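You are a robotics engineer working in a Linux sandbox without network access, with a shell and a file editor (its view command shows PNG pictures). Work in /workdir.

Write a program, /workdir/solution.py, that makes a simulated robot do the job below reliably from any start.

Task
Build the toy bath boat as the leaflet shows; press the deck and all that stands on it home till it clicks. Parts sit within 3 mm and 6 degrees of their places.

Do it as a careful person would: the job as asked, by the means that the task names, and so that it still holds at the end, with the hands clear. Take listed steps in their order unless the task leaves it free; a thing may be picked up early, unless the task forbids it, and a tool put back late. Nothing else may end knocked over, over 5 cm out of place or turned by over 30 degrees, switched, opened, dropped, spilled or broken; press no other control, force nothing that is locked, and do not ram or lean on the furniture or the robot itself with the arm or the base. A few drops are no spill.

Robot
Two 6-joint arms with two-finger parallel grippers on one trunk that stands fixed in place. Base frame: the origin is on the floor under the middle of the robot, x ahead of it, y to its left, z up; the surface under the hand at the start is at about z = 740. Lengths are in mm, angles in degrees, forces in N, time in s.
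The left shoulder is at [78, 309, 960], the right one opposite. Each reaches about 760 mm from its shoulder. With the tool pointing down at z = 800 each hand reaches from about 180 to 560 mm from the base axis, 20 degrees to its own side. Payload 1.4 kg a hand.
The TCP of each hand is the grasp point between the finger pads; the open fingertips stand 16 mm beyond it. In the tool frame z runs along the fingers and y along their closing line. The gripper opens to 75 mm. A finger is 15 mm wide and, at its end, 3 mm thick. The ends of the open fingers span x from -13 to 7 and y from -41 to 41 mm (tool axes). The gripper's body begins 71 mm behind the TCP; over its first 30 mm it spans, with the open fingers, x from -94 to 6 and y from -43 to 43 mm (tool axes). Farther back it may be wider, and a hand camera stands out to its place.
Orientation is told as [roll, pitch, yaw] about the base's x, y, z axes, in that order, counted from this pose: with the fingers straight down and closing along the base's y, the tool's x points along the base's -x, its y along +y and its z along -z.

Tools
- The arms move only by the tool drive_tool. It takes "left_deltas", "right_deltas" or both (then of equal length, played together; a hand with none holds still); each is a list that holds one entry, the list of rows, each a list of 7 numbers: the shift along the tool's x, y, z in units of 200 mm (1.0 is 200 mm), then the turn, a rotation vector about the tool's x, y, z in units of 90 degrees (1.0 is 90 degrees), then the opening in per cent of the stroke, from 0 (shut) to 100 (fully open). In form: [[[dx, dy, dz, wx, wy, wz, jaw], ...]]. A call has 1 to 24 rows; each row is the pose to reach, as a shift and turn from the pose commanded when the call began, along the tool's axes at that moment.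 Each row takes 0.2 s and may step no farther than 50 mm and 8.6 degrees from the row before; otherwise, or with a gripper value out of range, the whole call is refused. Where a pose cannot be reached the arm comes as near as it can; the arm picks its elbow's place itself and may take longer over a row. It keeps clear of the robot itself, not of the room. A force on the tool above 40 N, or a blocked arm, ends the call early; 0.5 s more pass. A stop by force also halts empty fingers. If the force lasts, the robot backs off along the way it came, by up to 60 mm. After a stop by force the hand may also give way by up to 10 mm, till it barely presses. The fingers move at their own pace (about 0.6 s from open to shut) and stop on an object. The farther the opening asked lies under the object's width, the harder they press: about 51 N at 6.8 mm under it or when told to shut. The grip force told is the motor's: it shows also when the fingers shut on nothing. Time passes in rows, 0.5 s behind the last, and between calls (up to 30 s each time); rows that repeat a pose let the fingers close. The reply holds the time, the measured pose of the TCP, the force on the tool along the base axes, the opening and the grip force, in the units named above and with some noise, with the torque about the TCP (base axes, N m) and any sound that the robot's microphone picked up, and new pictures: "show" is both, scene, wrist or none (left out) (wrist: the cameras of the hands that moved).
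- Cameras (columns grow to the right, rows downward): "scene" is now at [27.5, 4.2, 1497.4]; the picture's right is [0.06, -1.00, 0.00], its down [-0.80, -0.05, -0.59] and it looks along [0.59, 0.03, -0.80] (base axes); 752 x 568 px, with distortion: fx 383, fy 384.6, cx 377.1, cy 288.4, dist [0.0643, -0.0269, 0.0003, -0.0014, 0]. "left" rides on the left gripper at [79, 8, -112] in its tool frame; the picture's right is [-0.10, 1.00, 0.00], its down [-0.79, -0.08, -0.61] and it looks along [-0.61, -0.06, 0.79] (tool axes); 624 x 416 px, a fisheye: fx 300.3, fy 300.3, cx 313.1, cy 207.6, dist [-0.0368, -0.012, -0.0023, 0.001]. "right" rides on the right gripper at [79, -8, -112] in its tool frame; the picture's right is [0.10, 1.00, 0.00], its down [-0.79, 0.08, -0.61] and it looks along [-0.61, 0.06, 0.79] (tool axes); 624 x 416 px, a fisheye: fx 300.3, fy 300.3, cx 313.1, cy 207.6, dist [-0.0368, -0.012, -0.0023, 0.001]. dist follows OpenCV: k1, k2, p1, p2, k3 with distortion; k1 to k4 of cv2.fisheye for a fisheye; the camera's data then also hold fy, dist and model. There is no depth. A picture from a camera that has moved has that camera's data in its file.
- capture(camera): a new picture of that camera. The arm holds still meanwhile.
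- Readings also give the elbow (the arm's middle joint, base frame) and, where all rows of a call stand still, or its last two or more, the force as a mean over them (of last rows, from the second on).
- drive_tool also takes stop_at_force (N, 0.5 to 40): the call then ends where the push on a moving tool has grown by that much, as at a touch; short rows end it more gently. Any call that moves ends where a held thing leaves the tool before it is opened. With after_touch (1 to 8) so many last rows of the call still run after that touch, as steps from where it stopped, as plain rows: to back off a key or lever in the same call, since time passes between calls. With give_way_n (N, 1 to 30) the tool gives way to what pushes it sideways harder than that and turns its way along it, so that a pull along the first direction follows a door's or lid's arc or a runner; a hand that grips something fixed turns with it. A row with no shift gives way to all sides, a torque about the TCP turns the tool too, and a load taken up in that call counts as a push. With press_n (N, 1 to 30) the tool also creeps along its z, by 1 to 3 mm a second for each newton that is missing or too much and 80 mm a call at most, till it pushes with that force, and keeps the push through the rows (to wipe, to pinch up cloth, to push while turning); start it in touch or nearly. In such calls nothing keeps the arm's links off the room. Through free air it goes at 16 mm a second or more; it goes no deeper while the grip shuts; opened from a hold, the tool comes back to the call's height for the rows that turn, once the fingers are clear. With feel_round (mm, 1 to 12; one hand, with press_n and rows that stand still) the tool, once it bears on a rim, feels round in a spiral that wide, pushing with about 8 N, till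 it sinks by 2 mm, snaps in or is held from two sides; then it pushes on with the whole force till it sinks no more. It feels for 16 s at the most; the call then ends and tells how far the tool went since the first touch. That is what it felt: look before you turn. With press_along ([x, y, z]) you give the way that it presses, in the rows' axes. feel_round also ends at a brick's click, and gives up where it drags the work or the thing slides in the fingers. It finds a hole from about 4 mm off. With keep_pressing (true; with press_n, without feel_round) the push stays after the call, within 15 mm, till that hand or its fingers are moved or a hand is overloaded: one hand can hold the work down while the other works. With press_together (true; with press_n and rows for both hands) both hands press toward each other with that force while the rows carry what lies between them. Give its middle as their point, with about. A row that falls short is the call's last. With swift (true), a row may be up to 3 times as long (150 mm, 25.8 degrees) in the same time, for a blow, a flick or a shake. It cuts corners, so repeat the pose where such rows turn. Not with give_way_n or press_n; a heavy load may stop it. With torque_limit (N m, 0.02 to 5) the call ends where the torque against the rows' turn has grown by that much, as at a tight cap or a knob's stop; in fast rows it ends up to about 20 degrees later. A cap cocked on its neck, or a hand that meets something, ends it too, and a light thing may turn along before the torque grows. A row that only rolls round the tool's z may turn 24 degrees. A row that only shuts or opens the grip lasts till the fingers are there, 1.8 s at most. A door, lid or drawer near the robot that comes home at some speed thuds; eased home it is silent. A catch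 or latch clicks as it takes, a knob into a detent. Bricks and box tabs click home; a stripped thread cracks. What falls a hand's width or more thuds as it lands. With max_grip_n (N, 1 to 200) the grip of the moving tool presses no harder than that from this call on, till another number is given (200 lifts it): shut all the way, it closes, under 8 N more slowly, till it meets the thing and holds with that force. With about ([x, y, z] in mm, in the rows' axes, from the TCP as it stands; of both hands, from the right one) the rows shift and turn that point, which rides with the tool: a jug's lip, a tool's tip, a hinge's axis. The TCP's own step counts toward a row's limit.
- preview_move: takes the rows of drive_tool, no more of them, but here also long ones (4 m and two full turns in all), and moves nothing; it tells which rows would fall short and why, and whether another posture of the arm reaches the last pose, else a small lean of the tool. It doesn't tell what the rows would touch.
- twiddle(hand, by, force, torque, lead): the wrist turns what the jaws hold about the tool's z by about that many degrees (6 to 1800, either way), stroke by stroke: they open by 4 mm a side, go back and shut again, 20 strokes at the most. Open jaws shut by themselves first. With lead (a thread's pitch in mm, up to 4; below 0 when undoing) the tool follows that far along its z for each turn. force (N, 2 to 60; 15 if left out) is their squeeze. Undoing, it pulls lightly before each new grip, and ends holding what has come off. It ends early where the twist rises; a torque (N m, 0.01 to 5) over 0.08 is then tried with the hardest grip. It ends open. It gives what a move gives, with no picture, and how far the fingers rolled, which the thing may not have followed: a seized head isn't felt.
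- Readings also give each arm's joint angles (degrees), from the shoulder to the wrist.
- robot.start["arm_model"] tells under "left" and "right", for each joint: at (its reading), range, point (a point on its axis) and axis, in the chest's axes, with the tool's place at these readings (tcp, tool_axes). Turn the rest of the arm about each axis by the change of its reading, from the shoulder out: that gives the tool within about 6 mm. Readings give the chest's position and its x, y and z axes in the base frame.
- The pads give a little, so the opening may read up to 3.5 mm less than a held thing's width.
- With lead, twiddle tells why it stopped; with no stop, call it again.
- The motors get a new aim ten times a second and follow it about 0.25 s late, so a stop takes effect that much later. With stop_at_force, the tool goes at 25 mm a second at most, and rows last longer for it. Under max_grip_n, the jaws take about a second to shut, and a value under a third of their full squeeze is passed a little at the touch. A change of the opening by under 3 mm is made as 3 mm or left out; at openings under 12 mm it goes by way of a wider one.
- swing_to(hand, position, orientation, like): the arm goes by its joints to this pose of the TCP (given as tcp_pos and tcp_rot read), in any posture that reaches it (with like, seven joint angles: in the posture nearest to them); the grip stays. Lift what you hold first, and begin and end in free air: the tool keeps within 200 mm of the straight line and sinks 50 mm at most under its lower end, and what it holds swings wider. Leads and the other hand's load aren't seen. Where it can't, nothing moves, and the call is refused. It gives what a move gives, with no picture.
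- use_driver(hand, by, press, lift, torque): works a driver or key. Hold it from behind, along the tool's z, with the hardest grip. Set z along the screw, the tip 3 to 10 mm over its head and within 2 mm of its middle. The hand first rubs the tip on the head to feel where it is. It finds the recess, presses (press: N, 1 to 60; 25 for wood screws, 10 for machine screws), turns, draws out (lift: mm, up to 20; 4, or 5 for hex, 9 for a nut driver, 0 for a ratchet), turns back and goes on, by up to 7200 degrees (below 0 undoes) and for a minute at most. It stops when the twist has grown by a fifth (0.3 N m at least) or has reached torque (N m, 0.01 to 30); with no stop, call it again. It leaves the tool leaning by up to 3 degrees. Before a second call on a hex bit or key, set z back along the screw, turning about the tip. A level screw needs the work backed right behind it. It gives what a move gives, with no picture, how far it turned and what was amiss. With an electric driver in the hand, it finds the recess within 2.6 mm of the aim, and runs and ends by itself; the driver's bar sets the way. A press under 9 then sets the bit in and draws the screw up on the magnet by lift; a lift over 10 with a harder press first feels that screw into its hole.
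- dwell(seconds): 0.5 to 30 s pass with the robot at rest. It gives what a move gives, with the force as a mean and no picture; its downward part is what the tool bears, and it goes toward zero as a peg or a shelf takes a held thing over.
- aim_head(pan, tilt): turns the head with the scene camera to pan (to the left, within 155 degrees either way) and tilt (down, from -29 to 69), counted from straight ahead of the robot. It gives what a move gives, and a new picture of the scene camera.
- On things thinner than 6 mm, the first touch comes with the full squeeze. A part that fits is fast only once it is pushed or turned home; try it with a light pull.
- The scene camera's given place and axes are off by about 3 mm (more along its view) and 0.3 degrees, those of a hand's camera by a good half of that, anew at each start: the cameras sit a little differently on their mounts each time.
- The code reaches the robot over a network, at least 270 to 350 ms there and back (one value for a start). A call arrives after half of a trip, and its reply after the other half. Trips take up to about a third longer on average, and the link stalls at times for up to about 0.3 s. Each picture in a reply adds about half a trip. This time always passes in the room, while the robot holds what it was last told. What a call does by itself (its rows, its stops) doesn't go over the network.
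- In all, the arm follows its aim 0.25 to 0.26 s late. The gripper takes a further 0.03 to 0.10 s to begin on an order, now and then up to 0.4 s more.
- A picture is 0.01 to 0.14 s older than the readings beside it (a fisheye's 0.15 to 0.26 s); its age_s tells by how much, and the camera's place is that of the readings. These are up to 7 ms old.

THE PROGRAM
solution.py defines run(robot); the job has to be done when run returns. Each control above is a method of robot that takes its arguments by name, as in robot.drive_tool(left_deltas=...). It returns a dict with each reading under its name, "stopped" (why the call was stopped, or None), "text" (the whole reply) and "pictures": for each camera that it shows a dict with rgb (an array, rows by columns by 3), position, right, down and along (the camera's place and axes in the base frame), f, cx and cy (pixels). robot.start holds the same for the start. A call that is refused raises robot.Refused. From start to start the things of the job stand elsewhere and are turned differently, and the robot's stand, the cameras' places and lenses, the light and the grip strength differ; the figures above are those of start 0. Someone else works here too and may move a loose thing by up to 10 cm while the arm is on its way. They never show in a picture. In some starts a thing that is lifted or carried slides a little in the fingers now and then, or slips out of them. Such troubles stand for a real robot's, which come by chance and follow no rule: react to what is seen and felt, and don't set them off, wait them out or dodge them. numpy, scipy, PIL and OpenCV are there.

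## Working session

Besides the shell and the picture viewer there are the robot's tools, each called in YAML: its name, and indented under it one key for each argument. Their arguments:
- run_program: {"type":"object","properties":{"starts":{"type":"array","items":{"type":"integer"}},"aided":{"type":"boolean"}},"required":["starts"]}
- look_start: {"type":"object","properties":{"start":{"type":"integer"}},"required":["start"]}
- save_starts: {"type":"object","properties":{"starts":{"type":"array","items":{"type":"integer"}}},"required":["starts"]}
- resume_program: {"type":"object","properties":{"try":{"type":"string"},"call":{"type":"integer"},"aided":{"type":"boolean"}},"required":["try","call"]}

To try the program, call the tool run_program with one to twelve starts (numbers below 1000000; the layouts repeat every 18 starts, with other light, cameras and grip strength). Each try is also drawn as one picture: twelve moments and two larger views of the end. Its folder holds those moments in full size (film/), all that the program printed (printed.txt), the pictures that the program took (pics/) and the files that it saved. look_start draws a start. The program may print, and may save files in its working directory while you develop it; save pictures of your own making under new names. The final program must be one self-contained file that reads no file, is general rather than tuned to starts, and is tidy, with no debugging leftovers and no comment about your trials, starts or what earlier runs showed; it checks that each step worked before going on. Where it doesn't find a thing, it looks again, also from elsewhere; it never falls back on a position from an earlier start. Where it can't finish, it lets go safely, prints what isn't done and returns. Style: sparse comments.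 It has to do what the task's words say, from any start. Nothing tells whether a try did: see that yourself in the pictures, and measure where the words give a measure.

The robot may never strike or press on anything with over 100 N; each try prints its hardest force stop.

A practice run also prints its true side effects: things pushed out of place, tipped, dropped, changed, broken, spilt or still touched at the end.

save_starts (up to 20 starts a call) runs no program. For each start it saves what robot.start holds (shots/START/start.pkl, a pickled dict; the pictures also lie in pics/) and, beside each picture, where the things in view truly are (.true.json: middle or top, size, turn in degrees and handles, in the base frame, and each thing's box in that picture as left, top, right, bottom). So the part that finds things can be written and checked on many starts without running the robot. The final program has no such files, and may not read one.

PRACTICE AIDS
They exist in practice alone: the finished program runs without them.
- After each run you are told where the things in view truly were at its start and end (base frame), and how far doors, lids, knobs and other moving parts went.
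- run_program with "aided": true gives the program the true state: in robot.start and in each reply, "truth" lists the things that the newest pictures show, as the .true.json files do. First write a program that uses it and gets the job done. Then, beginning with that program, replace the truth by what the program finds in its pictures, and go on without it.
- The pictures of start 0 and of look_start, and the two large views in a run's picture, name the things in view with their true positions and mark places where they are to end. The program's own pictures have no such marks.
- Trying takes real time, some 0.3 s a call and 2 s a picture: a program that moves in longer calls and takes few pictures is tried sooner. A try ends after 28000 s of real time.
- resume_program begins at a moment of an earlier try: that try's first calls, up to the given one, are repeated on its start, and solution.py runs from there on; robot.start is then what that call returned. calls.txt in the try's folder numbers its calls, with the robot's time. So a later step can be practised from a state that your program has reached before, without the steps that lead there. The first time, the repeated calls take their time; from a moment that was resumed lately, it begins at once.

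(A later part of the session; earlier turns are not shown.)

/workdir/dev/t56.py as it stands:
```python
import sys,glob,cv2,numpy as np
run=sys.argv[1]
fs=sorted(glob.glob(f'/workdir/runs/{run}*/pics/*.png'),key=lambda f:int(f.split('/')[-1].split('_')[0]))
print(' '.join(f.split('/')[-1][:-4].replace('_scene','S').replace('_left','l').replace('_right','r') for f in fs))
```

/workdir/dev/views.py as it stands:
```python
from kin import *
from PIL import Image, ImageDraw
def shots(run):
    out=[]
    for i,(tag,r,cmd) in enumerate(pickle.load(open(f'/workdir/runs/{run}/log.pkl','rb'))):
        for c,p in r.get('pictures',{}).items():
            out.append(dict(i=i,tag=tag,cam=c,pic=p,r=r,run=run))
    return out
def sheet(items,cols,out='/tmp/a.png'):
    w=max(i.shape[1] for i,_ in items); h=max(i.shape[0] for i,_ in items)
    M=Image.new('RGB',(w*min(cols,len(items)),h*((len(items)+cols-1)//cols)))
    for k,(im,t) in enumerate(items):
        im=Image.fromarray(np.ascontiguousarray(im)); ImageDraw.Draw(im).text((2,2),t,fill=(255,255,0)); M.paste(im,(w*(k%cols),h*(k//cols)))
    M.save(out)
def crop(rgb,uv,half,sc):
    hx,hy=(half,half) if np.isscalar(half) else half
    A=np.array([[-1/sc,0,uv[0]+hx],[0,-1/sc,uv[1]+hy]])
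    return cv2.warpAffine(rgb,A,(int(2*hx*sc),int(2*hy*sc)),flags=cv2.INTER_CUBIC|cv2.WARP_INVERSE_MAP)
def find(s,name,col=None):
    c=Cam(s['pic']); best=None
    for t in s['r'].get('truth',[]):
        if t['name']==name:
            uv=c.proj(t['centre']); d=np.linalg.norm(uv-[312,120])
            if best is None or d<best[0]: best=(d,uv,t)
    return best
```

View /tmp/a.png

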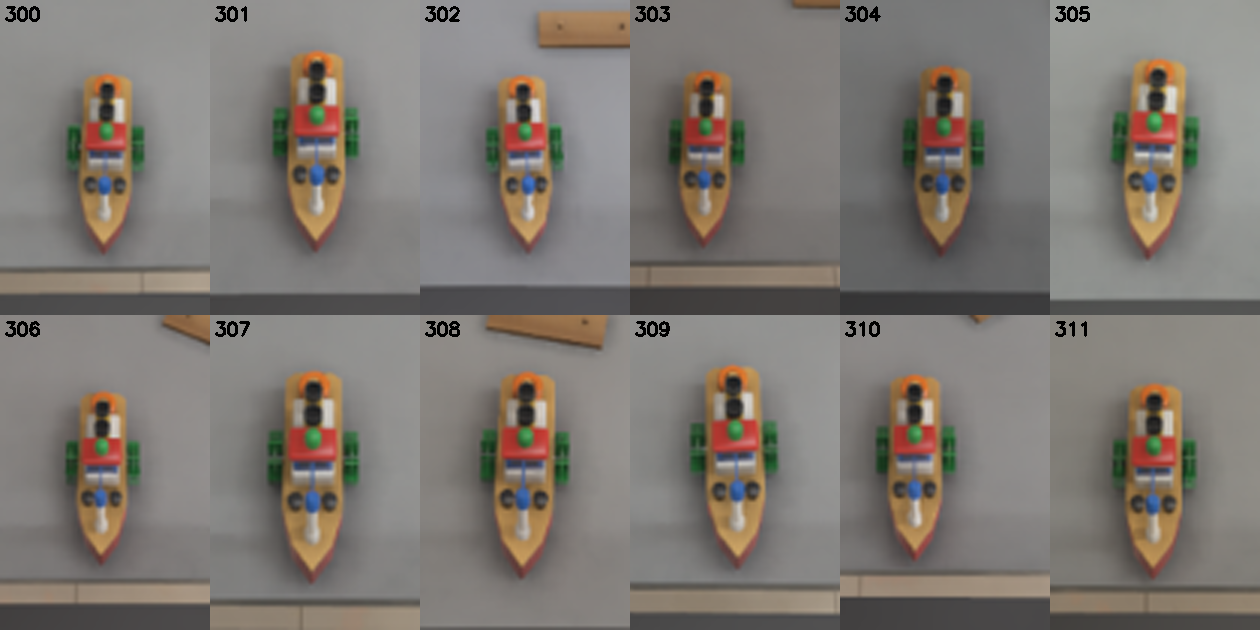

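run_program:
  starts: [312,313,314,315,316,317]
  aided: false

```text
start 312: the program ran to its end; ended at 1901 s after 1236 calls; force stops 0; side effects: none; picture: runs/045_start312/film.png
truly, at the start (base frame, mm): red boat hull middle [314.0, -145.0, 760.0], turned 87.0 degrees; steel ballast block middle [563.0, 158.0, 749.0], turned -163.0 degrees; green paddle axle middle [609.0, 321.0, 765.0], turned 77.0 degrees; orange life ring middle [458.0, 78.0, 744.0], turned -24.0 degrees; orange life ring middle [657.0, -8.0, 744.0], turned -71.0 degrees; beige boat deck middle [564.0, -57.0, 757.0], turned -104.0 degrees; black bollard middle [323.0, 321.0, 748.0], turned 122.0 degrees; black bollard middle [430.0, -29.0, 748.0], turned 21.0 degrees; white cabin middle [301.0, -375.0, 758.0], turned -93.0 degrees; blue wheelhouse middle [658.0, -133.0, 753.0], turned 73.0 degrees; red roof middle [381.0, -41.0, 749.0], turned 4.0 degrees; green beacon middle [275.0, -292.0, 749.0], turned 157.0 degrees; white mast middle [621.0, -234.0, 795.0], turned -81.0 degrees; blue pennant middle [499.0, -334.0, 744.0], turned 160.0 degrees; yellow smokestack middle [393.0, -271.0, 749.0], turned 45.0 degrees; yellow smokestack middle [628.0, -400.0, 749.0], turned 21.0 degrees
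truly, at the end (base frame, mm): red boat hull middle [328.0, -3.0, 760.0], turned -178.0 degrees; green paddle axle middle [343.0, -2.0, 769.0], turned -178.0 degrees; orange life ring middle [407.0, 0.0, 800.0], turned 13.0 degrees; beige boat deck middle [328.0, -3.0, 790.0], turned -178.0 degrees; black bollard middle [286.0, 12.0, 794.0], turned 119.0 degrees; black bollard middle [287.0, -20.0, 794.0], turned 123.0 degrees; white cabin middle [345.0, -2.0, 804.0], turned -178.0 degrees; blue wheelhouse middle [321.0, -3.0, 830.0], turned -178.0 degrees; red roof middle [321.0, -3.0, 850.0], turned 2.0 degrees; green beacon middle [321.0, -3.0, 860.0], turned 159.0 degrees; white mast middle [256.0, -5.0, 831.0], turned 4.0 degrees; blue pennant middle [270.0, -5.0, 877.0], turned -178.0 degrees; yellow smokestack middle [373.0, -1.0, 834.0], turned -170.0 degrees; yellow smokestack middle [349.0, -2.0, 834.0], turned 109.0 degrees
The boat is built.

start 313: the program ran to its end; ended at 1750 s after 1083 calls; force stops 0; side effects: none; picture: runs/045_start313/film.png
truly, at the start (base frame, mm): red boat hull middle [520.0, -193.0, 760.0], turned -1.0 degrees; steel ballast block middle [296.0, 35.0, 749.0], turned -89.0 degrees; green paddle axle middle [289.0, 329.0, 765.0], turned -7.0 degrees; orange life ring middle [598.0, 59.0, 744.0], turned -140.0 degrees; orange life ring middle [400.0, -24.0, 744.0], turned -145.0 degrees; beige boat deck middle [566.0, -51.0, 757.0], turned -161.0 degrees; black bollard middle [402.0, 85.0, 748.0], turned 17.0 degrees; black bollard middle [534.0, 76.0, 748.0], turned 84.0 degrees; white cabin middle [331.0, -243.0, 758.0], turned -32.0 degrees; blue wheelhouse middle [330.0, -43.0,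 753.0], turned 87.0 degrees; red roof middle [316.0, -408.0, 749.0], turned -117.0 degrees; green beacon middle [440.0, -528.0, 749.0], turned -44.0 degrees; white mast middle [594.0, -312.0, 795.0], turned -93.0 degrees; blue pennant middle [526.0, -370.0, 744.0], turned 173.0 degrees; yellow smokestack middle [350.0, -484.0, 749.0], turned -55.0 degrees; yellow smokestack middle [437.0, -279.0, 749.0], turned 99.0 degrees
truly, at the end (base frame, mm): red boat hull middle [329.0, -4.0, 760.0], turned 180.0 degrees; green paddle axle middle [343.0, -4.0, 769.0], turned 180.0 degrees; orange life ring middle [409.0, -5.0, 800.0], turned -25.0 degrees; beige boat deck middle [329.0, -4.0, 790.0], turned 180.0 degrees; black bollard middle [287.0, -20.0, 794.0], turned 146.0 degrees; black bollard middle [287.0, 12.0, 794.0], turned 8.0 degrees; white cabin middle [346.0, -4.0, 804.0], turned 180.0 degrees; blue wheelhouse middle [322.0, -4.0, 830.0], turned 179.0 degrees; red roof middle [322.0, -4.0, 850.0], turned 180.0 degrees; green beacon middle [322.0, -4.0, 860.0], turned 81.0 degrees; white mast middle [257.0, -4.0, 831.0], turned 154.0 degrees; blue pennant middle [271.0, -4.0, 877.0], turned -180.0 degrees; yellow smokestack middle [350.0, -4.0, 834.0], turned -161.0 degrees; yellow smokestack middle [374.0, -5.0, 834.0], turned -172.0 degrees
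The boat is built.

start 314: the program ran to its end; ended at 1812 s after 1092 calls; force stops 0; side effects: none; picture: runs/045_start314/film.png
truly, at the start (base frame, mm): red boat hull middle [500.0, 33.0, 760.0], turned -84.0 degrees; steel ballast block middle [410.0, 165.0, 749.0], turned 172.0 degrees; green paddle axle middle [658.0, 335.0, 765.0], turned 50.0 degrees; orange life ring middle [435.0, 266.0, 744.0], turned -90.0 degrees; orange life ring middle [360.0, 347.0, 744.0], turned -139.0 degrees; beige boat deck middle [597.0, 132.0, 757.0], turned -91.0 degrees; black bollard middle [560.0, 398.0, 748.0], turned -120.0 degrees; black bollard middle [477.0, 324.0, 748.0], turned -108.0 degrees; white cabin middle [376.0, 13.0, 758.0], turned 159.0 degrees; blue wheelhouse middle [444.0, -163.0, 753.0], turned 89.0 degrees; red roof middle [419.0, -93.0, 749.0], turned -16.0 degrees; green beacon middle [660.0, 55.0, 749.0], turned -35.0 degrees; white mast middle [657.0, -84.0, 795.0], turned -123.0 degrees; blue pennant middle [288.0, -213.0, 744.0], turned 6.0 degrees; yellow smokestack middle [471.0, -263.0, 749.0], turned 126.0 degrees; yellow smokestack middle [493.0, -349.0, 749.0], turned 148.0 degrees
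truly, at the end (base frame, mm): red boat hull middle [332.0, -2.0, 760.0], turned 179.0 degrees; green paddle axle middle [347.0, -3.0, 769.0], turned -1.0 degrees; orange life ring middle [412.0, -4.0, 800.0], turned -50.0 degrees; beige boat deck middle [332.0, -2.0, 790.0], turned 179.0 degrees; black bollard middle [291.0, 15.0, 794.0], turned 124.0 degrees; black bollard middle [291.0, -17.0, 794.0], turned -21.0 degrees; white cabin middle [350.0, -2.0, 804.0], turned 178.0 degrees; blue wheelhouse middle [326.0, -1.0, 830.0], turned 178.0 degrees; red roof middle [326.0, -1.0, 850.0], turned -2.0 degrees; green beacon middle [326.0, -1.0, 860.0], turned 133.0 degrees; white mast middle [261.0, 0.0, 831.0], turned -3.0 degrees; blue pennant middle [275.0, 0.0, 877.0], turned 179.0 degrees; yellow smokestack middle [378.0, -3.0, 834.0], turned 139.0 degrees; yellow smokestack middle [354.0, -2.0, 834.0], turned -176.0 degrees
The boat is built.

start 315: the program ran to its end; ended at 1902 s after 1173 calls; force stops 0; side effects: none; picture: runs/045_start315/film.png
truly, at the start (base frame, mm): red boat hull middle [622.0, 48.0, 760.0], turned 83.0 degrees; steel ballast block middle [542.0, 261.0, 749.0], turned -41.0 degrees; green paddle axle middle [438.0, 240.0, 765.0], turned -123.0 degrees; orange life ring middle [483.0, 378.0, 744.0], turned -89.0 degrees; orange life ring middle [242.0, 147.0, 744.0], turned 144.0 degrees; beige boat deck middle [508.0, 30.0, 757.0], turned -81.0 degrees; black bollard middle [351.0, 145.0, 748.0], turned -78.0 degrees; black bollard middle [255.0, 292.0, 748.0], turned -147.0 degrees; white cabin middle [257.0, 0.0, 758.0], turned 157.0 degrees; blue wheelhouse middle [378.0, 42.0, 753.0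], turned 47.0 degrees; red roof middle [237.0, -107.0, 749.0], turned -107.0 degrees; green beacon middle [731.0, -286.0, 749.0], turned 74.0 degrees; white mast middle [506.0, -168.0, 795.0], turned -73.0 degrees; blue pennant middle [418.0, -303.0, 744.0], turned 58.0 degrees; yellow smokestack middle [348.0, -65.0, 749.0], turned 160.0 degrees; yellow smokestack middle [406.0, -10.0, 749.0], turned 11.0 degrees
truly, at the end (base frame, mm): red boat hull middle [335.0, 1.0, 760.0], turned -180.0 degrees; green paddle axle middle [350.0, 1.0, 769.0], turned -180.0 degrees; orange life ring middle [415.0, 1.0, 800.0], turned 39.0 degrees; beige boat deck middle [335.0, 1.0, 790.0], turned -180.0 degrees; black bollard middle [294.0, -15.0, 794.0], turned 36.0 degrees; black bollard middle [294.0, 17.0, 794.0], turned -84.0 degrees; white cabin middle [353.0, 1.0, 804.0], turned 180.0 degrees; blue wheelhouse middle [329.0, 1.0, 830.0], turned 180.0 degrees; red roof middle [329.0, 1.0, 850.0], turned 180.0 degrees; green beacon middle [329.0, 1.0, 860.0], turned -126.0 degrees; white mast middle [264.0, 1.0, 831.0], turned 171.0 degrees; blue pennant middle [278.0, 1.0, 877.0], turned -180.0 degrees; yellow smokestack middle [381.0, 1.0, 834.0], turned 168.0 degrees; yellow smokestack middle [357.0, 1.0, 834.0], turned -164.0 degrees
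Setback: the left arm stopped: stopped in row 8 (left hand): the held thing left the tool; the commanded pose is now the measured one
The boat is built.

start 316: the program ran to its end; ended at 1796 s after 1089 calls; force stops 0; side effects: none; picture: runs/045_start316/film.png
truly, at the start (base frame, mm): red boat hull middle [299.0, -169.0, 760.0], turned 133.0 degrees; steel ballast block middle [289.0, 103.0, 749.0], turned 87.0 degrees; green paddle axle middle [627.0, 194.0, 765.0], turned 102.0 degrees; orange life ring middle [448.0, 169.0, 744.0], turned 176.0 degrees; orange life ring middle [481.0, 75.0, 744.0], turned 150.0 degrees; beige boat deck middle [560.0, -74.0, 757.0], turned -31.0 degrees; black bollard middle [564.0, 65.0, 748.0], turned 135.0 degrees; black bollard middle [328.0, 174.0, 748.0], turned -80.0 degrees; white cabin middle [264.0, -480.0, 758.0], turned 162.0 degrees; blue wheelhouse middle [514.0, -219.0, 753.0], turned -176.0 degrees; red roof middle [334.0, -405.0, 749.0], turned 124.0 degrees; green beacon middle [368.0, -293.0, 749.0], turned -82.0 degrees; white mast middle [417.0, -367.0, 795.0], turned -58.0 degrees; blue pennant middle [555.0, -298.0, 744.0], turned -7.0 degrees; yellow smokestack middle [494.0, -280.0, 749.0], turned -94.0 degrees; yellow smokestack middle [443.0, -239.0, 749.0], turned 54.0 degrees
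truly, at the end (base frame, mm): red boat hull middle [327.0, 3.0, 760.0], turned -179.0 degrees; green paddle axle middle [342.0, 3.0, 769.0], turned -180.0 degrees; orange life ring middle [406.0, 4.0, 800.0], turned -29.0 degrees; beige boat deck middle [327.0, 3.0, 790.0], turned -179.0 degrees; black bollard middle [285.0, 18.0, 794.0], turned -83.0 degrees; black bollard middle [286.0, -14.0, 794.0], turned -8.0 degrees; white cabin middle [345.0, 3.0, 804.0], turned -179.0 degrees; blue wheelhouse middle [321.0, 3.0, 830.0], turned -179.0 degrees; red roof middle [321.0, 3.0, 850.0], turned -179.0 degrees; green beacon middle [321.0, 3.0, 860.0], turned -67.0 degrees; white mast middle [256.0, 2.0, 831.0], turned -3.0 degrees; blue pennant middle [269.0, 2.0, 877.0], turned -179.0 degrees; yellow smokestack middle [349.0, 3.0, 834.0], turned -170.0 degrees; yellow smokestack middle [373.0, 3.0, 834.0], turned 175.0 degrees; peg board middle [436.0, -401.0, 750.0], turned -57.0 degrees
The boat is built.

start 317: the program ran to its end; ended at 2629 s after 1695 calls; force stops 0; side effects: none; picture: runs/045_start317/film.png
truly, at the start (base frame, mm): red boat hull middle [463.0, 33.0, 760.0], turned -93.0 degrees; steel ballast block middle [360.0, 85.0, 749.0], turned 120.0 degrees; green paddle axle middle [673.0, 21.0, 765.0], turned -130.0 degrees; orange life ring middle [334.0, 306.0, 744.0], turned 9.0 degrees; orange life ring middle [556.0, 299.0, 744.0], turned 119.0 degrees; beige boat deck middle [554.0, 82.0, 757.0], turned -86.0 degrees; black bollard middle [411.0, 237.0, 748.0], turned -168.0 degrees; black bollard middle [310.0, 93.0, 748.0], turned 116.0 degrees; white cabin middle [309.0, -63.0, 758.0], turned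 -46.0 degrees; blue wheelhouse middle [465.0, 217.0, 753.0], turned 149.0 degrees; red roof middle [410.0, -138.0, 749.0], turned 161.0 degrees; green beacon middle [367.0, -316.0, 749.0], turned -77.0 degrees; white mast middle [604.0, -132.0, 795.0], turned -70.0 degrees; blue pennant middle [509.0, -227.0, 744.0], turned 30.0 degrees; yellow smokestack middle [335.0, -266.0, 749.0], turned 109.0 degrees; yellow smokestack middle [466.0, -148.0, 749.0], turned 112.0 degrees
truly, at the end (base frame, mm): red boat hull middle [330.0, 1.0, 760.0], turned 180.0 degrees; green paddle axle middle [345.0, 1.0, 769.0], turned 179.0 degrees; orange life ring middle [410.0, 0.0, 800.0], turned 60.0 degrees; beige boat deck middle [330.0, 1.0, 790.0], turned 180.0 degrees; black bollard middle [288.0, 18.0, 794.0], turned -69.0 degrees; black bollard middle [288.0, -14.0, 794.0], turned -128.0 degrees; white cabin middle [347.0, 1.0, 804.0], turned 179.0 degrees; blue wheelhouse middle [323.0, 1.0, 830.0], turned 180.0 degrees; red roof middle [323.0, 1.0, 850.0], turned 180.0 degrees; green beacon middle [323.0, 1.0, 860.0], turned -40.0 degrees; white mast middle [258.0, 2.0, 831.0], turned -103.0 degrees; blue pennant middle [272.0, 2.0, 877.0], turned 180.0 degrees; yellow smokestack middle [351.0, 1.0, 834.0], turned -175.0 degrees; yellow smokestack middle [375.0, 1.0, 834.0], turned -163.0 degrees
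Setback: the hull is not where it was
Setback: the roof does not go home
Setback: the roof does not go home
Setback: the roof does not go home
The boat is built.
```

```bash
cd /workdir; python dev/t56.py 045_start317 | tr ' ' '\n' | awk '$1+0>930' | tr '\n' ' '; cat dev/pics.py
```

```text
932r 936r 942r 961r 963r 968r 985r 989r 1004r 1009r 1029r 1035r 1054r 1056r 1061r 1084r 1093r 1096S 1099r 1101r 1104r 1109r 1113r 1117r 1134r 1136r 1141r 1163r 1165r 1169r 1187r 1189r 1193r 1209r 1214r 1231r 1233r 1237r 1253r 1263r 1266S 1269r 1271r 1274r 1280r 1284r 1289r 1307r 1309r 1313r 1329r 1331r 1335r 1350r 1352r 1356r 1369r 1373r 1393r 1395r 1399r 1413r 1416r 1427r 1430S 1433r 1435r 1438r 1445r 1449r 1453r 1466r 1471r 1486r 1490r 1507r 1511S 1513r 1515r 1518r 1524r 1528r 1533r 1550r 1553S 1555r 1557r 1560r 1571r 1575r 1586r 1589r 1591r 1594r 1600r 1604r 1609r 1630r 1634S 1636r 1638r 1641r 1653r 1656r 1667r 1669r 1671r 1674r 1688r 1692r 1704r 1707r 1709r 1712r 1721r 1725r 1731r 1754r import sys,glob,json,cv2,numpy as np
from views import sheet
def pic(run,n):
    f=glob.glob(f'/workdir/runs/{run}*/pics/{int(n):03d}_*.png')[0]; d=json.load(open(f[:-3]+'json')); d['rgb']=cv2.imread(f)[:,:,::-1].copy(); d['name']=f.split('/')[-1][:-4]; return d
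if __name__=='__main__':
    it=[(p['rgb'][::-1,::-1] if 'scene' not in p['name'] else p['rgb'][76:492,64:688],p['name']) for p in (pic(sys.argv[1],n) for n in sys.argv[2:])]
    sheet(it,3)
```

```bash
cd /workdir && cmp solution.py dev/sol_044.py && echo same && wc -l solution.py && ls runs | tail -25
```

```text
same
2161 solution.py
042_start16
042_start5
042_start90003
043_start10
043_start16
043_start5
043_start90003
044_start300
044_start301
044_start302
044_start303
044_start304
044_start305
044_start306
044_start307
044_start308
044_start309
044_start310
044_start311
045_start312
045_start313
045_start314
045_start315
045_start316
045_start317
```

```bash
cd /workdir && cat src/j_job.py
```

```text
# ---------------------------------------------------------------- the job

SITES = [(334, y) for y in (0, 50, -50, 100, -100, 150, -150, 200, -200)]
BERTH = np.array([(x, y) for x in range(-115, 116, 10) for y in range(-45, 46, 15)], float)
# How freely a fitted part lies in its place.
PLAY = collections.defaultdict(lambda: spread(0.25, 0.25, 0.3, 0.3, 0.3, 0.5), {
    "ballast": spread(0.7, 0.7, 0.3, 0.3, 0.3, 2), "axle": spread(0.8, 1.5, 0.3, 0.3, 8, 1.5), "ring": spread(0.6, 0.6, 0.3, 0.5, 0.5, 1),
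    "mast": spread(0.25, 0.25, 0.3, 0.5, 0.5, 0.5), "pennant": spread(0.25, 0.25, 0.3, 0.5, 0.5, 4)})
# How far off its place a part is set in each try at fitting it.
TRIES = ((0, 0), (0, 0), (0, 1.2), (0, -1.2), (1.2, 0), (-1.2, 0))
# The heights over their places at which the paddle wheels pass the hull's rim, and the deck passes between them.
NARROWS = {"axle": 38.0, "deck": 16.0}
# By how many mm the arm seems lower than it is for each newton that it presses with.
GIVE = 0.15


class Job:
    def __init__(self, robot):
        self.rig = Rig(robot)
        self.planner = Planner(self.rig)
        self.scout = Scout(self.rig, self.planner)
        self.fitted, self.unclicked, self.site, self.shaken, self.balks = {}, {}, None, False, 0

    def seat(self, name):
        return self.fitted[STEPS[name].on].T @ pose(STEPS[name].place)

    def berth(self):
        """The strip of table that the boat and the fingers beside it need."""
        return apply(self.rig.hull.T if self.fitted else self.site, np.c_[BERTH, np.zeros(len(BERTH))])[:, :2]

    def prepare(self):
        """Finds the table's sides, the parts and, from how each hand's camera sees them, the errors of the arms."""
        rig = self.rig
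        for arm in rig.arms:
            rig.calibrate_mount(arm)
        rig.note(rig.robot.aim_head(pan=0, tilt=56))
        view = self.scout.overview()
        self.planner.sides = table_side(view, 1), table_side(view, -1)
        for arm in rig.arms:
            rig.look(arm)
            rig.travel(arm, pose((330, 250 * arm.side, 930), TOOL_DOWN))
            rig.look(arm)

    def sight(self, arm, part):
        """Checks that a part is where expected; each alarm about it lowers what it takes to believe so."""
        self.rig.look(arm)
        if self.rig.belied(part, SEEN / (1 + part.alarms / 3)):
            part.alarms += 1
            if part.state == "loose":
                part.frame.loosen(on_table(8, 4))
            raise Setback(f"the {part.kind} is not where it was")

    def approach(self, arm, T, tolerance, **how):
        if self.rig.settle(arm, T, tolerance, **how) > 9 or self.rig.leaning:
            raise Setback(f"something is in the {arm.name} hand's way")

    def pick(self, part, move):
        rig, arm, g = self.rig, move.arm, move.grasp
        grazing = g.pad in CORNERS

        def tool(height):
            return shifted(part.T @ g.T, UP * height)

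        arm.jaw = max(move.opening, 50)
        rig.travel(arm, tool(HOVER))
        part.frame.loosen(on_table(1.0, 1.5))
        self.sight(arm, part)
        arm.jaw = move.opening
        rig.glide(arm, tool(18))
        self.approach(arm, tool(18), 1.5, tries=2)
        part.frame.loosen(on_table(0.7, 1.0))
        self.sight(arm, part)
        part.fumbled.append(tool(0))
        rig.glide(arm, tool(4 if grazing else 1.5), 6)
        self.approach(arm, tool(3 if grazing else 0), 0.8, height=0.8)
        if grazing:
            rig.lower(arm, tool(-1.5))
        before = part.T
        rig.set_jaws(arm, 0.0, GENTLE if grazing else FIRM)
        if not -5 < arm.width - g.hold.width < 2:
            rig.set_jaws(arm, move.opening)
            raise Setback(f"the jaws missed the {part.kind}")
        part.fumbled.clear()
        inside, round_hold = inv(g.T), g.hold.axis is None
        A, play = lever(inside[:3, 3] - g.pad), spread(2, 0.3, 2, 0.7, 2.5, 0.7)
        play[3:, 3:] += np.outer(inside[:3, 2], inside[:3, 2]) * np.radians(8 * round_hold) ** 2
        part.frame.reset(inside, A @ play @ A.T, arm.hand)
        part.state, part.grasp, part.origin, arm.load = "held", g, apply(before, part.shape.middle), part
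        rig.belief.tie(part.frame, before, spread(2.5, 2.5, 0.3, 0.6, 0.6, 3 if round_hold else 6))
        rig.match(rig.view(arm))
        rig.lift(arm)

    def put(self, part, move, wary=True):
        rig, arm = self.rig, move.arm

        def tool(height):
            return shifted(move.goal, UP * height) @ inv(part.frame.T)

        rig.travel(arm, tool(25))
        rig.look(arm)
        rig.glide(arm, tool(4), 6)
        rig.settle(arm, tool(2.5), 1.5, part.shape.radius, tries=4)
        rig.lower(arm, tool(-2))
        if wary and (arm.hand.T - tool(0))[2, 3] > 5:
            raise Setback(f"something is in the way under the {part.kind}")
        self.let_go(arm, move.release)

    def let_go(self, arm, opening):
        rig, part = self.rig, arm.load
        rig.set_jaws(arm, opening)
        arm.load = None
        part.lay(resting(part.shape, part.shape.toppled(part.T[:3, :3]), part.middle), 1.5, 3)
        rig.lift(arm)
        rig.look(arm)

    def carry(self, part, move):
        self.pick(part, move)
        self.put(part, move)

    def drag(self, part, arm, T, stroke):
        rig, touch = self.rig, inv(part.T) @ T
        arm.jaw = OPEN
        rig.travel(arm, shifted(T, UP * HOVER))
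        self.sight(arm, part)
        rig.glide(arm, shifted(part.T @ touch, UP * 8), 6)
        rig.settle(arm, shifted(part.T @ touch, UP * 5), 1.5, 60, tries=4)
        rig.lower(arm, shifted(part.T @ touch, -UP * 3))
        start, lead = arm.hand.T, np.r_[0, 0, arm.aim[2, 3] - arm.reading[2, 3] - 3]
        rig.drive(arm, [shifted(arm.as_read(step), lead) for step in [start] + between(start, shifted(start, stroke), 3, 5)])
        rig.lift(arm)
        part.state = "lost"
        self.scout.overview()
        if part.state == "lost":
            raise Setback(f"the {part.kind} is out of sight")

    def stage(self, part, seat):
        """Brings a part a step nearer to standing upright within easy reach."""
        planner, berth = self.planner, self.berth()
        part.tried.append(part.T)
        move = planner.staging(part, seat, berth)
        if move:
            return self.carry(part, move)
        inward = min(((arm.foot - part.middle)[:2] for arm in self.rig.arms), key=np.linalg.norm)
        pull = np.linalg.norm(inward) > 480 and planner.pull(part)
        if pull:
            return self.drag(part, *pull)
        lane = part.middle[:2] + np.linspace((0, 0), unit(inward) * max(0, np.linalg.norm(inward) - 480), 20)
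        gaps = {other: distance_from(lane, other) - part.shape.radius for other in planner.others(part)
                if other.state == "loose" and other not in (self.rig.board, *self.fitted.values())}
        for other in sorted((other for other in gaps if gaps[other] < 100), key=gaps.get)[:3]:
            self.scout.inspect(other)
            move = planner.staging(other, seat, np.r_[berth, part.middle[:2] + BERTH, lane])
            if move:
                return self.carry(other, move)
        raise Setback(f"there is no way to take the {part.kind}")

    def moor(self):
        """Sets the hull down where both arms can work on it, bow toward the robot."""
        rig = self.rig
        self.scout.inspect(self.scout.find("ballast")[0])
        hull = self.scout.find("hull")[0]
        for site in SITES:
            self.site = pose((*site, TABLE), rot("z", 180))
            if rig.board.state == "lost" or distance_from(self.berth(), rig.board) > 45:
                break
        for part in self.planner.others(hull):
            for _ in range(3):
                if part is not rig.board and part.state == "loose" and distance_from(self.berth(), part) < 20:
                    self.scout.inspect(part)
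                    self.stage(part, self.site @ pose((0, 0, 60)))
        for _ in range(8):
            self.scout.inspect(hull)
            if hull.upright and np.linalg.norm(apply(hull.T - self.site, hull.shape.extremes), axis=1).max() < 15:
                self.fitted["hull"] = hull
                return
            move = self.planner.transfer(hull, self.site[None], np.zeros(1))
            if move and hull.origin is None:
                move = cheaper(move, self.planner.staging(hull, self.site, self.berth()[:0]))
            if move:
                self.carry(hull, move)
            else:
                self.stage(hull, self.site)
        raise Setback("the hull does not get to its place")

    def push_home(self, arm, step, height):
        """Presses harder and harder, until a click at the most; tells whether the part went down."""
        rig, snaps = self.rig, self.rig.snaps
        with contextlib.suppress(Setback):
            rig.lower(arm, shifted(arm.hand.T, -UP * (max(height(), 0) + 1.5)))
            for force in (6, 12, 18, 24, 30, 35) if step.clicks else (4, 8):
                above = height() + GIVE * abs(arm.force[2])
                if rig.snaps > snaps or above > (step.entry + 4 if force <= 12 else max(4.0, step.entry - 2.5)):
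                    break
                rig.press(arm, force)
        down = height() + GIVE * abs(arm.force[2]) < 2.5
        with contextlib.suppress(Setback):
            rig.press(arm, 1.0)
        return down or rig.snaps > snaps

    def regrip(self, arm, seat, opening):
        """Lets a part right itself in its seat, and takes it higher up, where the fingertips bear on nothing."""
        rig, part = self.rig, arm.load
        there = pose(part.T[:3, 3], seat[:3, :3])
        rig.set_jaws(arm, opening)
        rig.regain(arm)
        with contextlib.suppress(Setback):
            rig.settle(arm, shifted(there @ part.grasp.T, UP * 2.5), 0.8, height=0.8)
        rig.set_jaws(arm, 0.0)
        part.frame.reset(inv(arm.hand.T) @ there, spread(1.5, 0.3, 1.5, 0.7, 2, 0.7), arm.hand)

    def withdraw(self, arm, height, clear):
        """Draws a part that has not gone home out again, and tells whether it came; a boat that comes along is set back."""
        rig, low = self.rig, arm.reading
        if height() > 3.5:
            rig.lift(arm, clear - height())
            return True
        with contextlib.suppress(Setback):
            rig.lift(arm, clear - height())
            x, P = rig.belief.x.copy(), rig.belief.P.copy()
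            rig.look(arm)
            if not rig.belied(rig.hull) and height() > clear / 2:
                return True
            rig.belief.x, rig.belief.P = x, P
            rig.drive(arm, [low], 6)
        return False

    def fit(self, name, part, move):
        rig, arm, step = self.rig, move.arm, STEPS[name]
        alike = inv(self.seat(name)) @ move.goal

        def tool(height, x=0.0, y=0.0):
            return self.seat(name) @ pose((x, y, height)) @ alike @ inv(part.frame.T)

        def height():
            return (inv(self.seat(name)) @ part.T)[2, 3]

        def unclicked():
            return step.clicks and rig.snaps - rig.pops <= catches

        def goes_home():
            for last in (False, False, True):
                if not self.push_home(arm, step, height):
                    return False
                if unclicked() and not last:
                    self.regrip(arm, self.seat(name) @ alike, move.release)
                if not unclicked():
                    return True
            return False

        # The deck hides the hull from the hand that carries it, except from the side.
        asides, top = (55, -55) if name == "deck" else (0,), NARROWS.get(name, step.entry)
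        rig.travel(arm, tool(top + 24, 0, asides[0]))
        catches = rig.snaps - rig.pops
        for x, y in TRIES:
            rig.hull.frame.loosen(on_table(1.0, 0.7))
            for aside in asides:
                rig.glide(arm, tool(top + 24, 0, aside))
                self.sight(arm, rig.hull)
            rig.glide(arm, tool(top + 20))
            rig.glide(arm, tool(top + 5), 6)
            rig.settle(arm, tool(top + 4), 1.0, tries=3)
            self.sight(arm, part)
            if name in NARROWS:
                wheels = self.fitted["axle"].frame.T[1, 3] if name == "deck" else 0.0
                rig.settle(arm, tool(top + 2.5, 0, wheels + y), 0.7, 45)
                rig.lower(arm, tool(step.entry + 3.5, 0, wheels / 2 + y))
                self.sight(arm, part)
            if height() < step.entry + 6 or name not in NARROWS:
                rig.settle(arm, tool(step.entry + 2.5, x, y), 0.5, max(25, part.shape.radius / 2), 1.0, 10)
                if goes_home():
                    break
            if not self.withdraw(arm, height, top + 24):
                break
        else:
            raise Setback(f"the {name} does not go home")
        rig.set_jaws(arm, move.release)
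        arm.load = None
        self.unclicked[name] = unclicked()
        part.frame.reset(pose(step.place), PLAY[part.kind], self.fitted[step.on].frame)
        part.state, self.fitted[name] = "fitted", part
        rig.hull.frame.loosen(on_table(1.5, 1.0))
        rig.lift(arm)
        rig.look(arm)
        if self.scout.misses(part):
            self.fitted.pop(name).lose()
            raise Setback(f"the {name} has not stayed in its place")

    def add(self, name):
        """Takes a step of the leaflet."""
        if name in self.fitted:
            return
        parts = self.scout.find(STEPS[name].kind)
        if self.rig.hull.state == "lost":
            self.scout.find("hull")
        part = min(parts, key=lambda part: np.linalg.norm(part.middle - self.rig.hull.middle))
        for _ in range(8):
            self.scout.inspect(part)
            move = part.upright and self.planner.fitting(part, self.seat(name))
            if move:
                self.pick(part, move)
                return self.fit(name, part, move)
            self.stage(part, self.seat(name))
        raise Setback(f"the {name} does not come to stand within reach")

    def free_hands(self):
        """Sets down what a hand still holds, at the third try right where it is, and takes both hands off the work."""
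        rig = self.rig
        for arm in rig.arms:
            part = arm.load
            if part and arm.width < part.grasp.hold.width - 4.5:
                part.lose()
                arm.load = None
            if not arm.parked:
                rig.lift(arm, 25)
            self.balks += bool(arm.load)
            if arm.load and self.balks > 2:
                with contextlib.suppress(Setback):
                    rig.lower(arm, shifted(resting(part.shape, part.T[:3, :3], part.middle) @ inv(part.frame.T), -UP * 2))
                self.let_go(arm, arm.width + 12)
            elif arm.load:
                R = part.shape.toppled(part.T[:3, :3])
                _, release, goal = self.planner.put_down(arm, part, part.grasp, *self.planner.places(part, R, self.berth()))
                if not release:
                    release, goal = part.grasp.hold.width + 7, resting(part.shape, R, part.origin)
                self.put(part, Move(arm, part.grasp, release, release, goal), wary=False)
            rig.park(arm)
        self.balks = 0

    def attempt(self, action, *arguments):
        """Tries a few times; after any trouble the hands are freed first."""
        for _ in range(6):
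            try:
                if self.shaken:
                    self.free_hands()
                self.shaken = False
                action(*arguments)
                return True
            except Exception as trouble:
                print(f"{type(trouble).__name__}: {trouble}")
                self.shaken = True
        return False


def run(robot):
    job = Job(robot)
    if job.attempt(job.prepare) and job.attempt(job.moor):
        for name in STEPS:
            if not job.attempt(job.add, name):
                break
    job.attempt(job.free_hands)
    undone = [name for name in STEPS if name not in job.fitted or job.unclicked[name]]
    print("Not home: " + ", ".join(undone) if undone else "The boat is built.")
```

```bash
cd /workdir && cat runs/045_start317/printed.txt; ls runs/045_start317; cat dev/t56.py; cat dev/pics.py; cat dev/crops.py; cat dev/calls.py; cat build.py
```

```text
Setback: the hull is not where it was
Setback: the roof does not go home
Setback: the roof does not go home
Setback: the roof does not go home
The boat is built.
calls.txt
film
film.png
pics
printed.txt
solution.py
import sys,glob,cv2,numpy as np
run=sys.argv[1]
fs=sorted(glob.glob(f'/workdir/runs/{run}*/pics/*.png'),key=lambda f:int(f.split('/')[-1].split('_')[0]))
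print(' '.join(f.split('/')[-1][:-4].replace('_scene','S').replace('_left','l').replace('_right','r') for f in fs))
import sys,glob,json,cv2,numpy as np
from views import sheet
def pic(run,n):
    f=glob.glob(f'/workdir/runs/{run}*/pics/{int(n):03d}_*.png')[0]; d=json.load(open(f[:-3]+'json')); d['rgb']=cv2.imread(f)[:,:,::-1].copy(); d['name']=f.split('/')[-1][:-4]; return d
if __name__=='__main__':
    it=[(p['rgb'][::-1,::-1] if 'scene' not in p['name'] else p['rgb'][76:492,64:688],p['name']) for p in (pic(sys.argv[1],n) for n in sys.argv[2:])]
    sheet(it,3)
import sys
from pics import *
def crops(run,ns,box=(192,150,432,400),k=2,cols=4):
    ims=[]
    for n in ns:
        p=pic(run,n); im=cv2.resize(p['rgb'][::-1,::-1][box[1]:box[3],box[0]:box[2]],None,fx=k,fy=k,interpolation=cv2.INTER_CUBIC); cv2.putText(im,p['name'],(2,14),0,.5,(255,255,0),1); ims.append(im)
    while len(ims)%cols: ims.append(ims[0]*0)
    cv2.imwrite('/tmp/a.png',np.vstack([np.hstack(ims[i:i+cols]) for i in range(0,len(ims),cols)])[:,:,::-1])
if __name__=='__main__': crops(sys.argv[1],sys.argv[2:])
import sys,glob
run,a,b=sys.argv[1],int(sys.argv[2]),int(sys.argv[3])
d=glob.glob(f'/workdir/runs/{run}*')[0]
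pics=sorted({(int(f.split('/')[-1].split('_')[0]),f.split('_')[-1][:-4]) for f in glob.glob(d+'/pics/*.png')})
pics=[p for p in pics if p[0]>0]
k=0;last=0;out=[]
for line in open(d+'/calls.txt'):
    w=line.split()
    if len(w)<4 or not w[0].isdigit(): continue
    n,t,name=int(w[0]),float(w[1]),w[3]
    tag=''
    if name in('capture','aim_head'):
        tag=f'[{pics[k][0]} {pics[k][1]}]';k+=1
    if a<=n<=b: out.append(f'{n}:{tag or name[:5]}{t-last:.1f}')
    last=t
print(' '.join(out))
import glob,sys
s=''.join(open(f).read() for f in sorted(glob.glob('/workdir/src/[a-z]_*.py')))
for a in sys.argv[1:]: s+='\n\n'+(open(f'/workdir/dev/{a}.py').read() if '=' not in a else a)
open('/workdir/solution.py','w').write(s); compile(s,'s','exec'); print(len(s.split('\n')),'lines')
```

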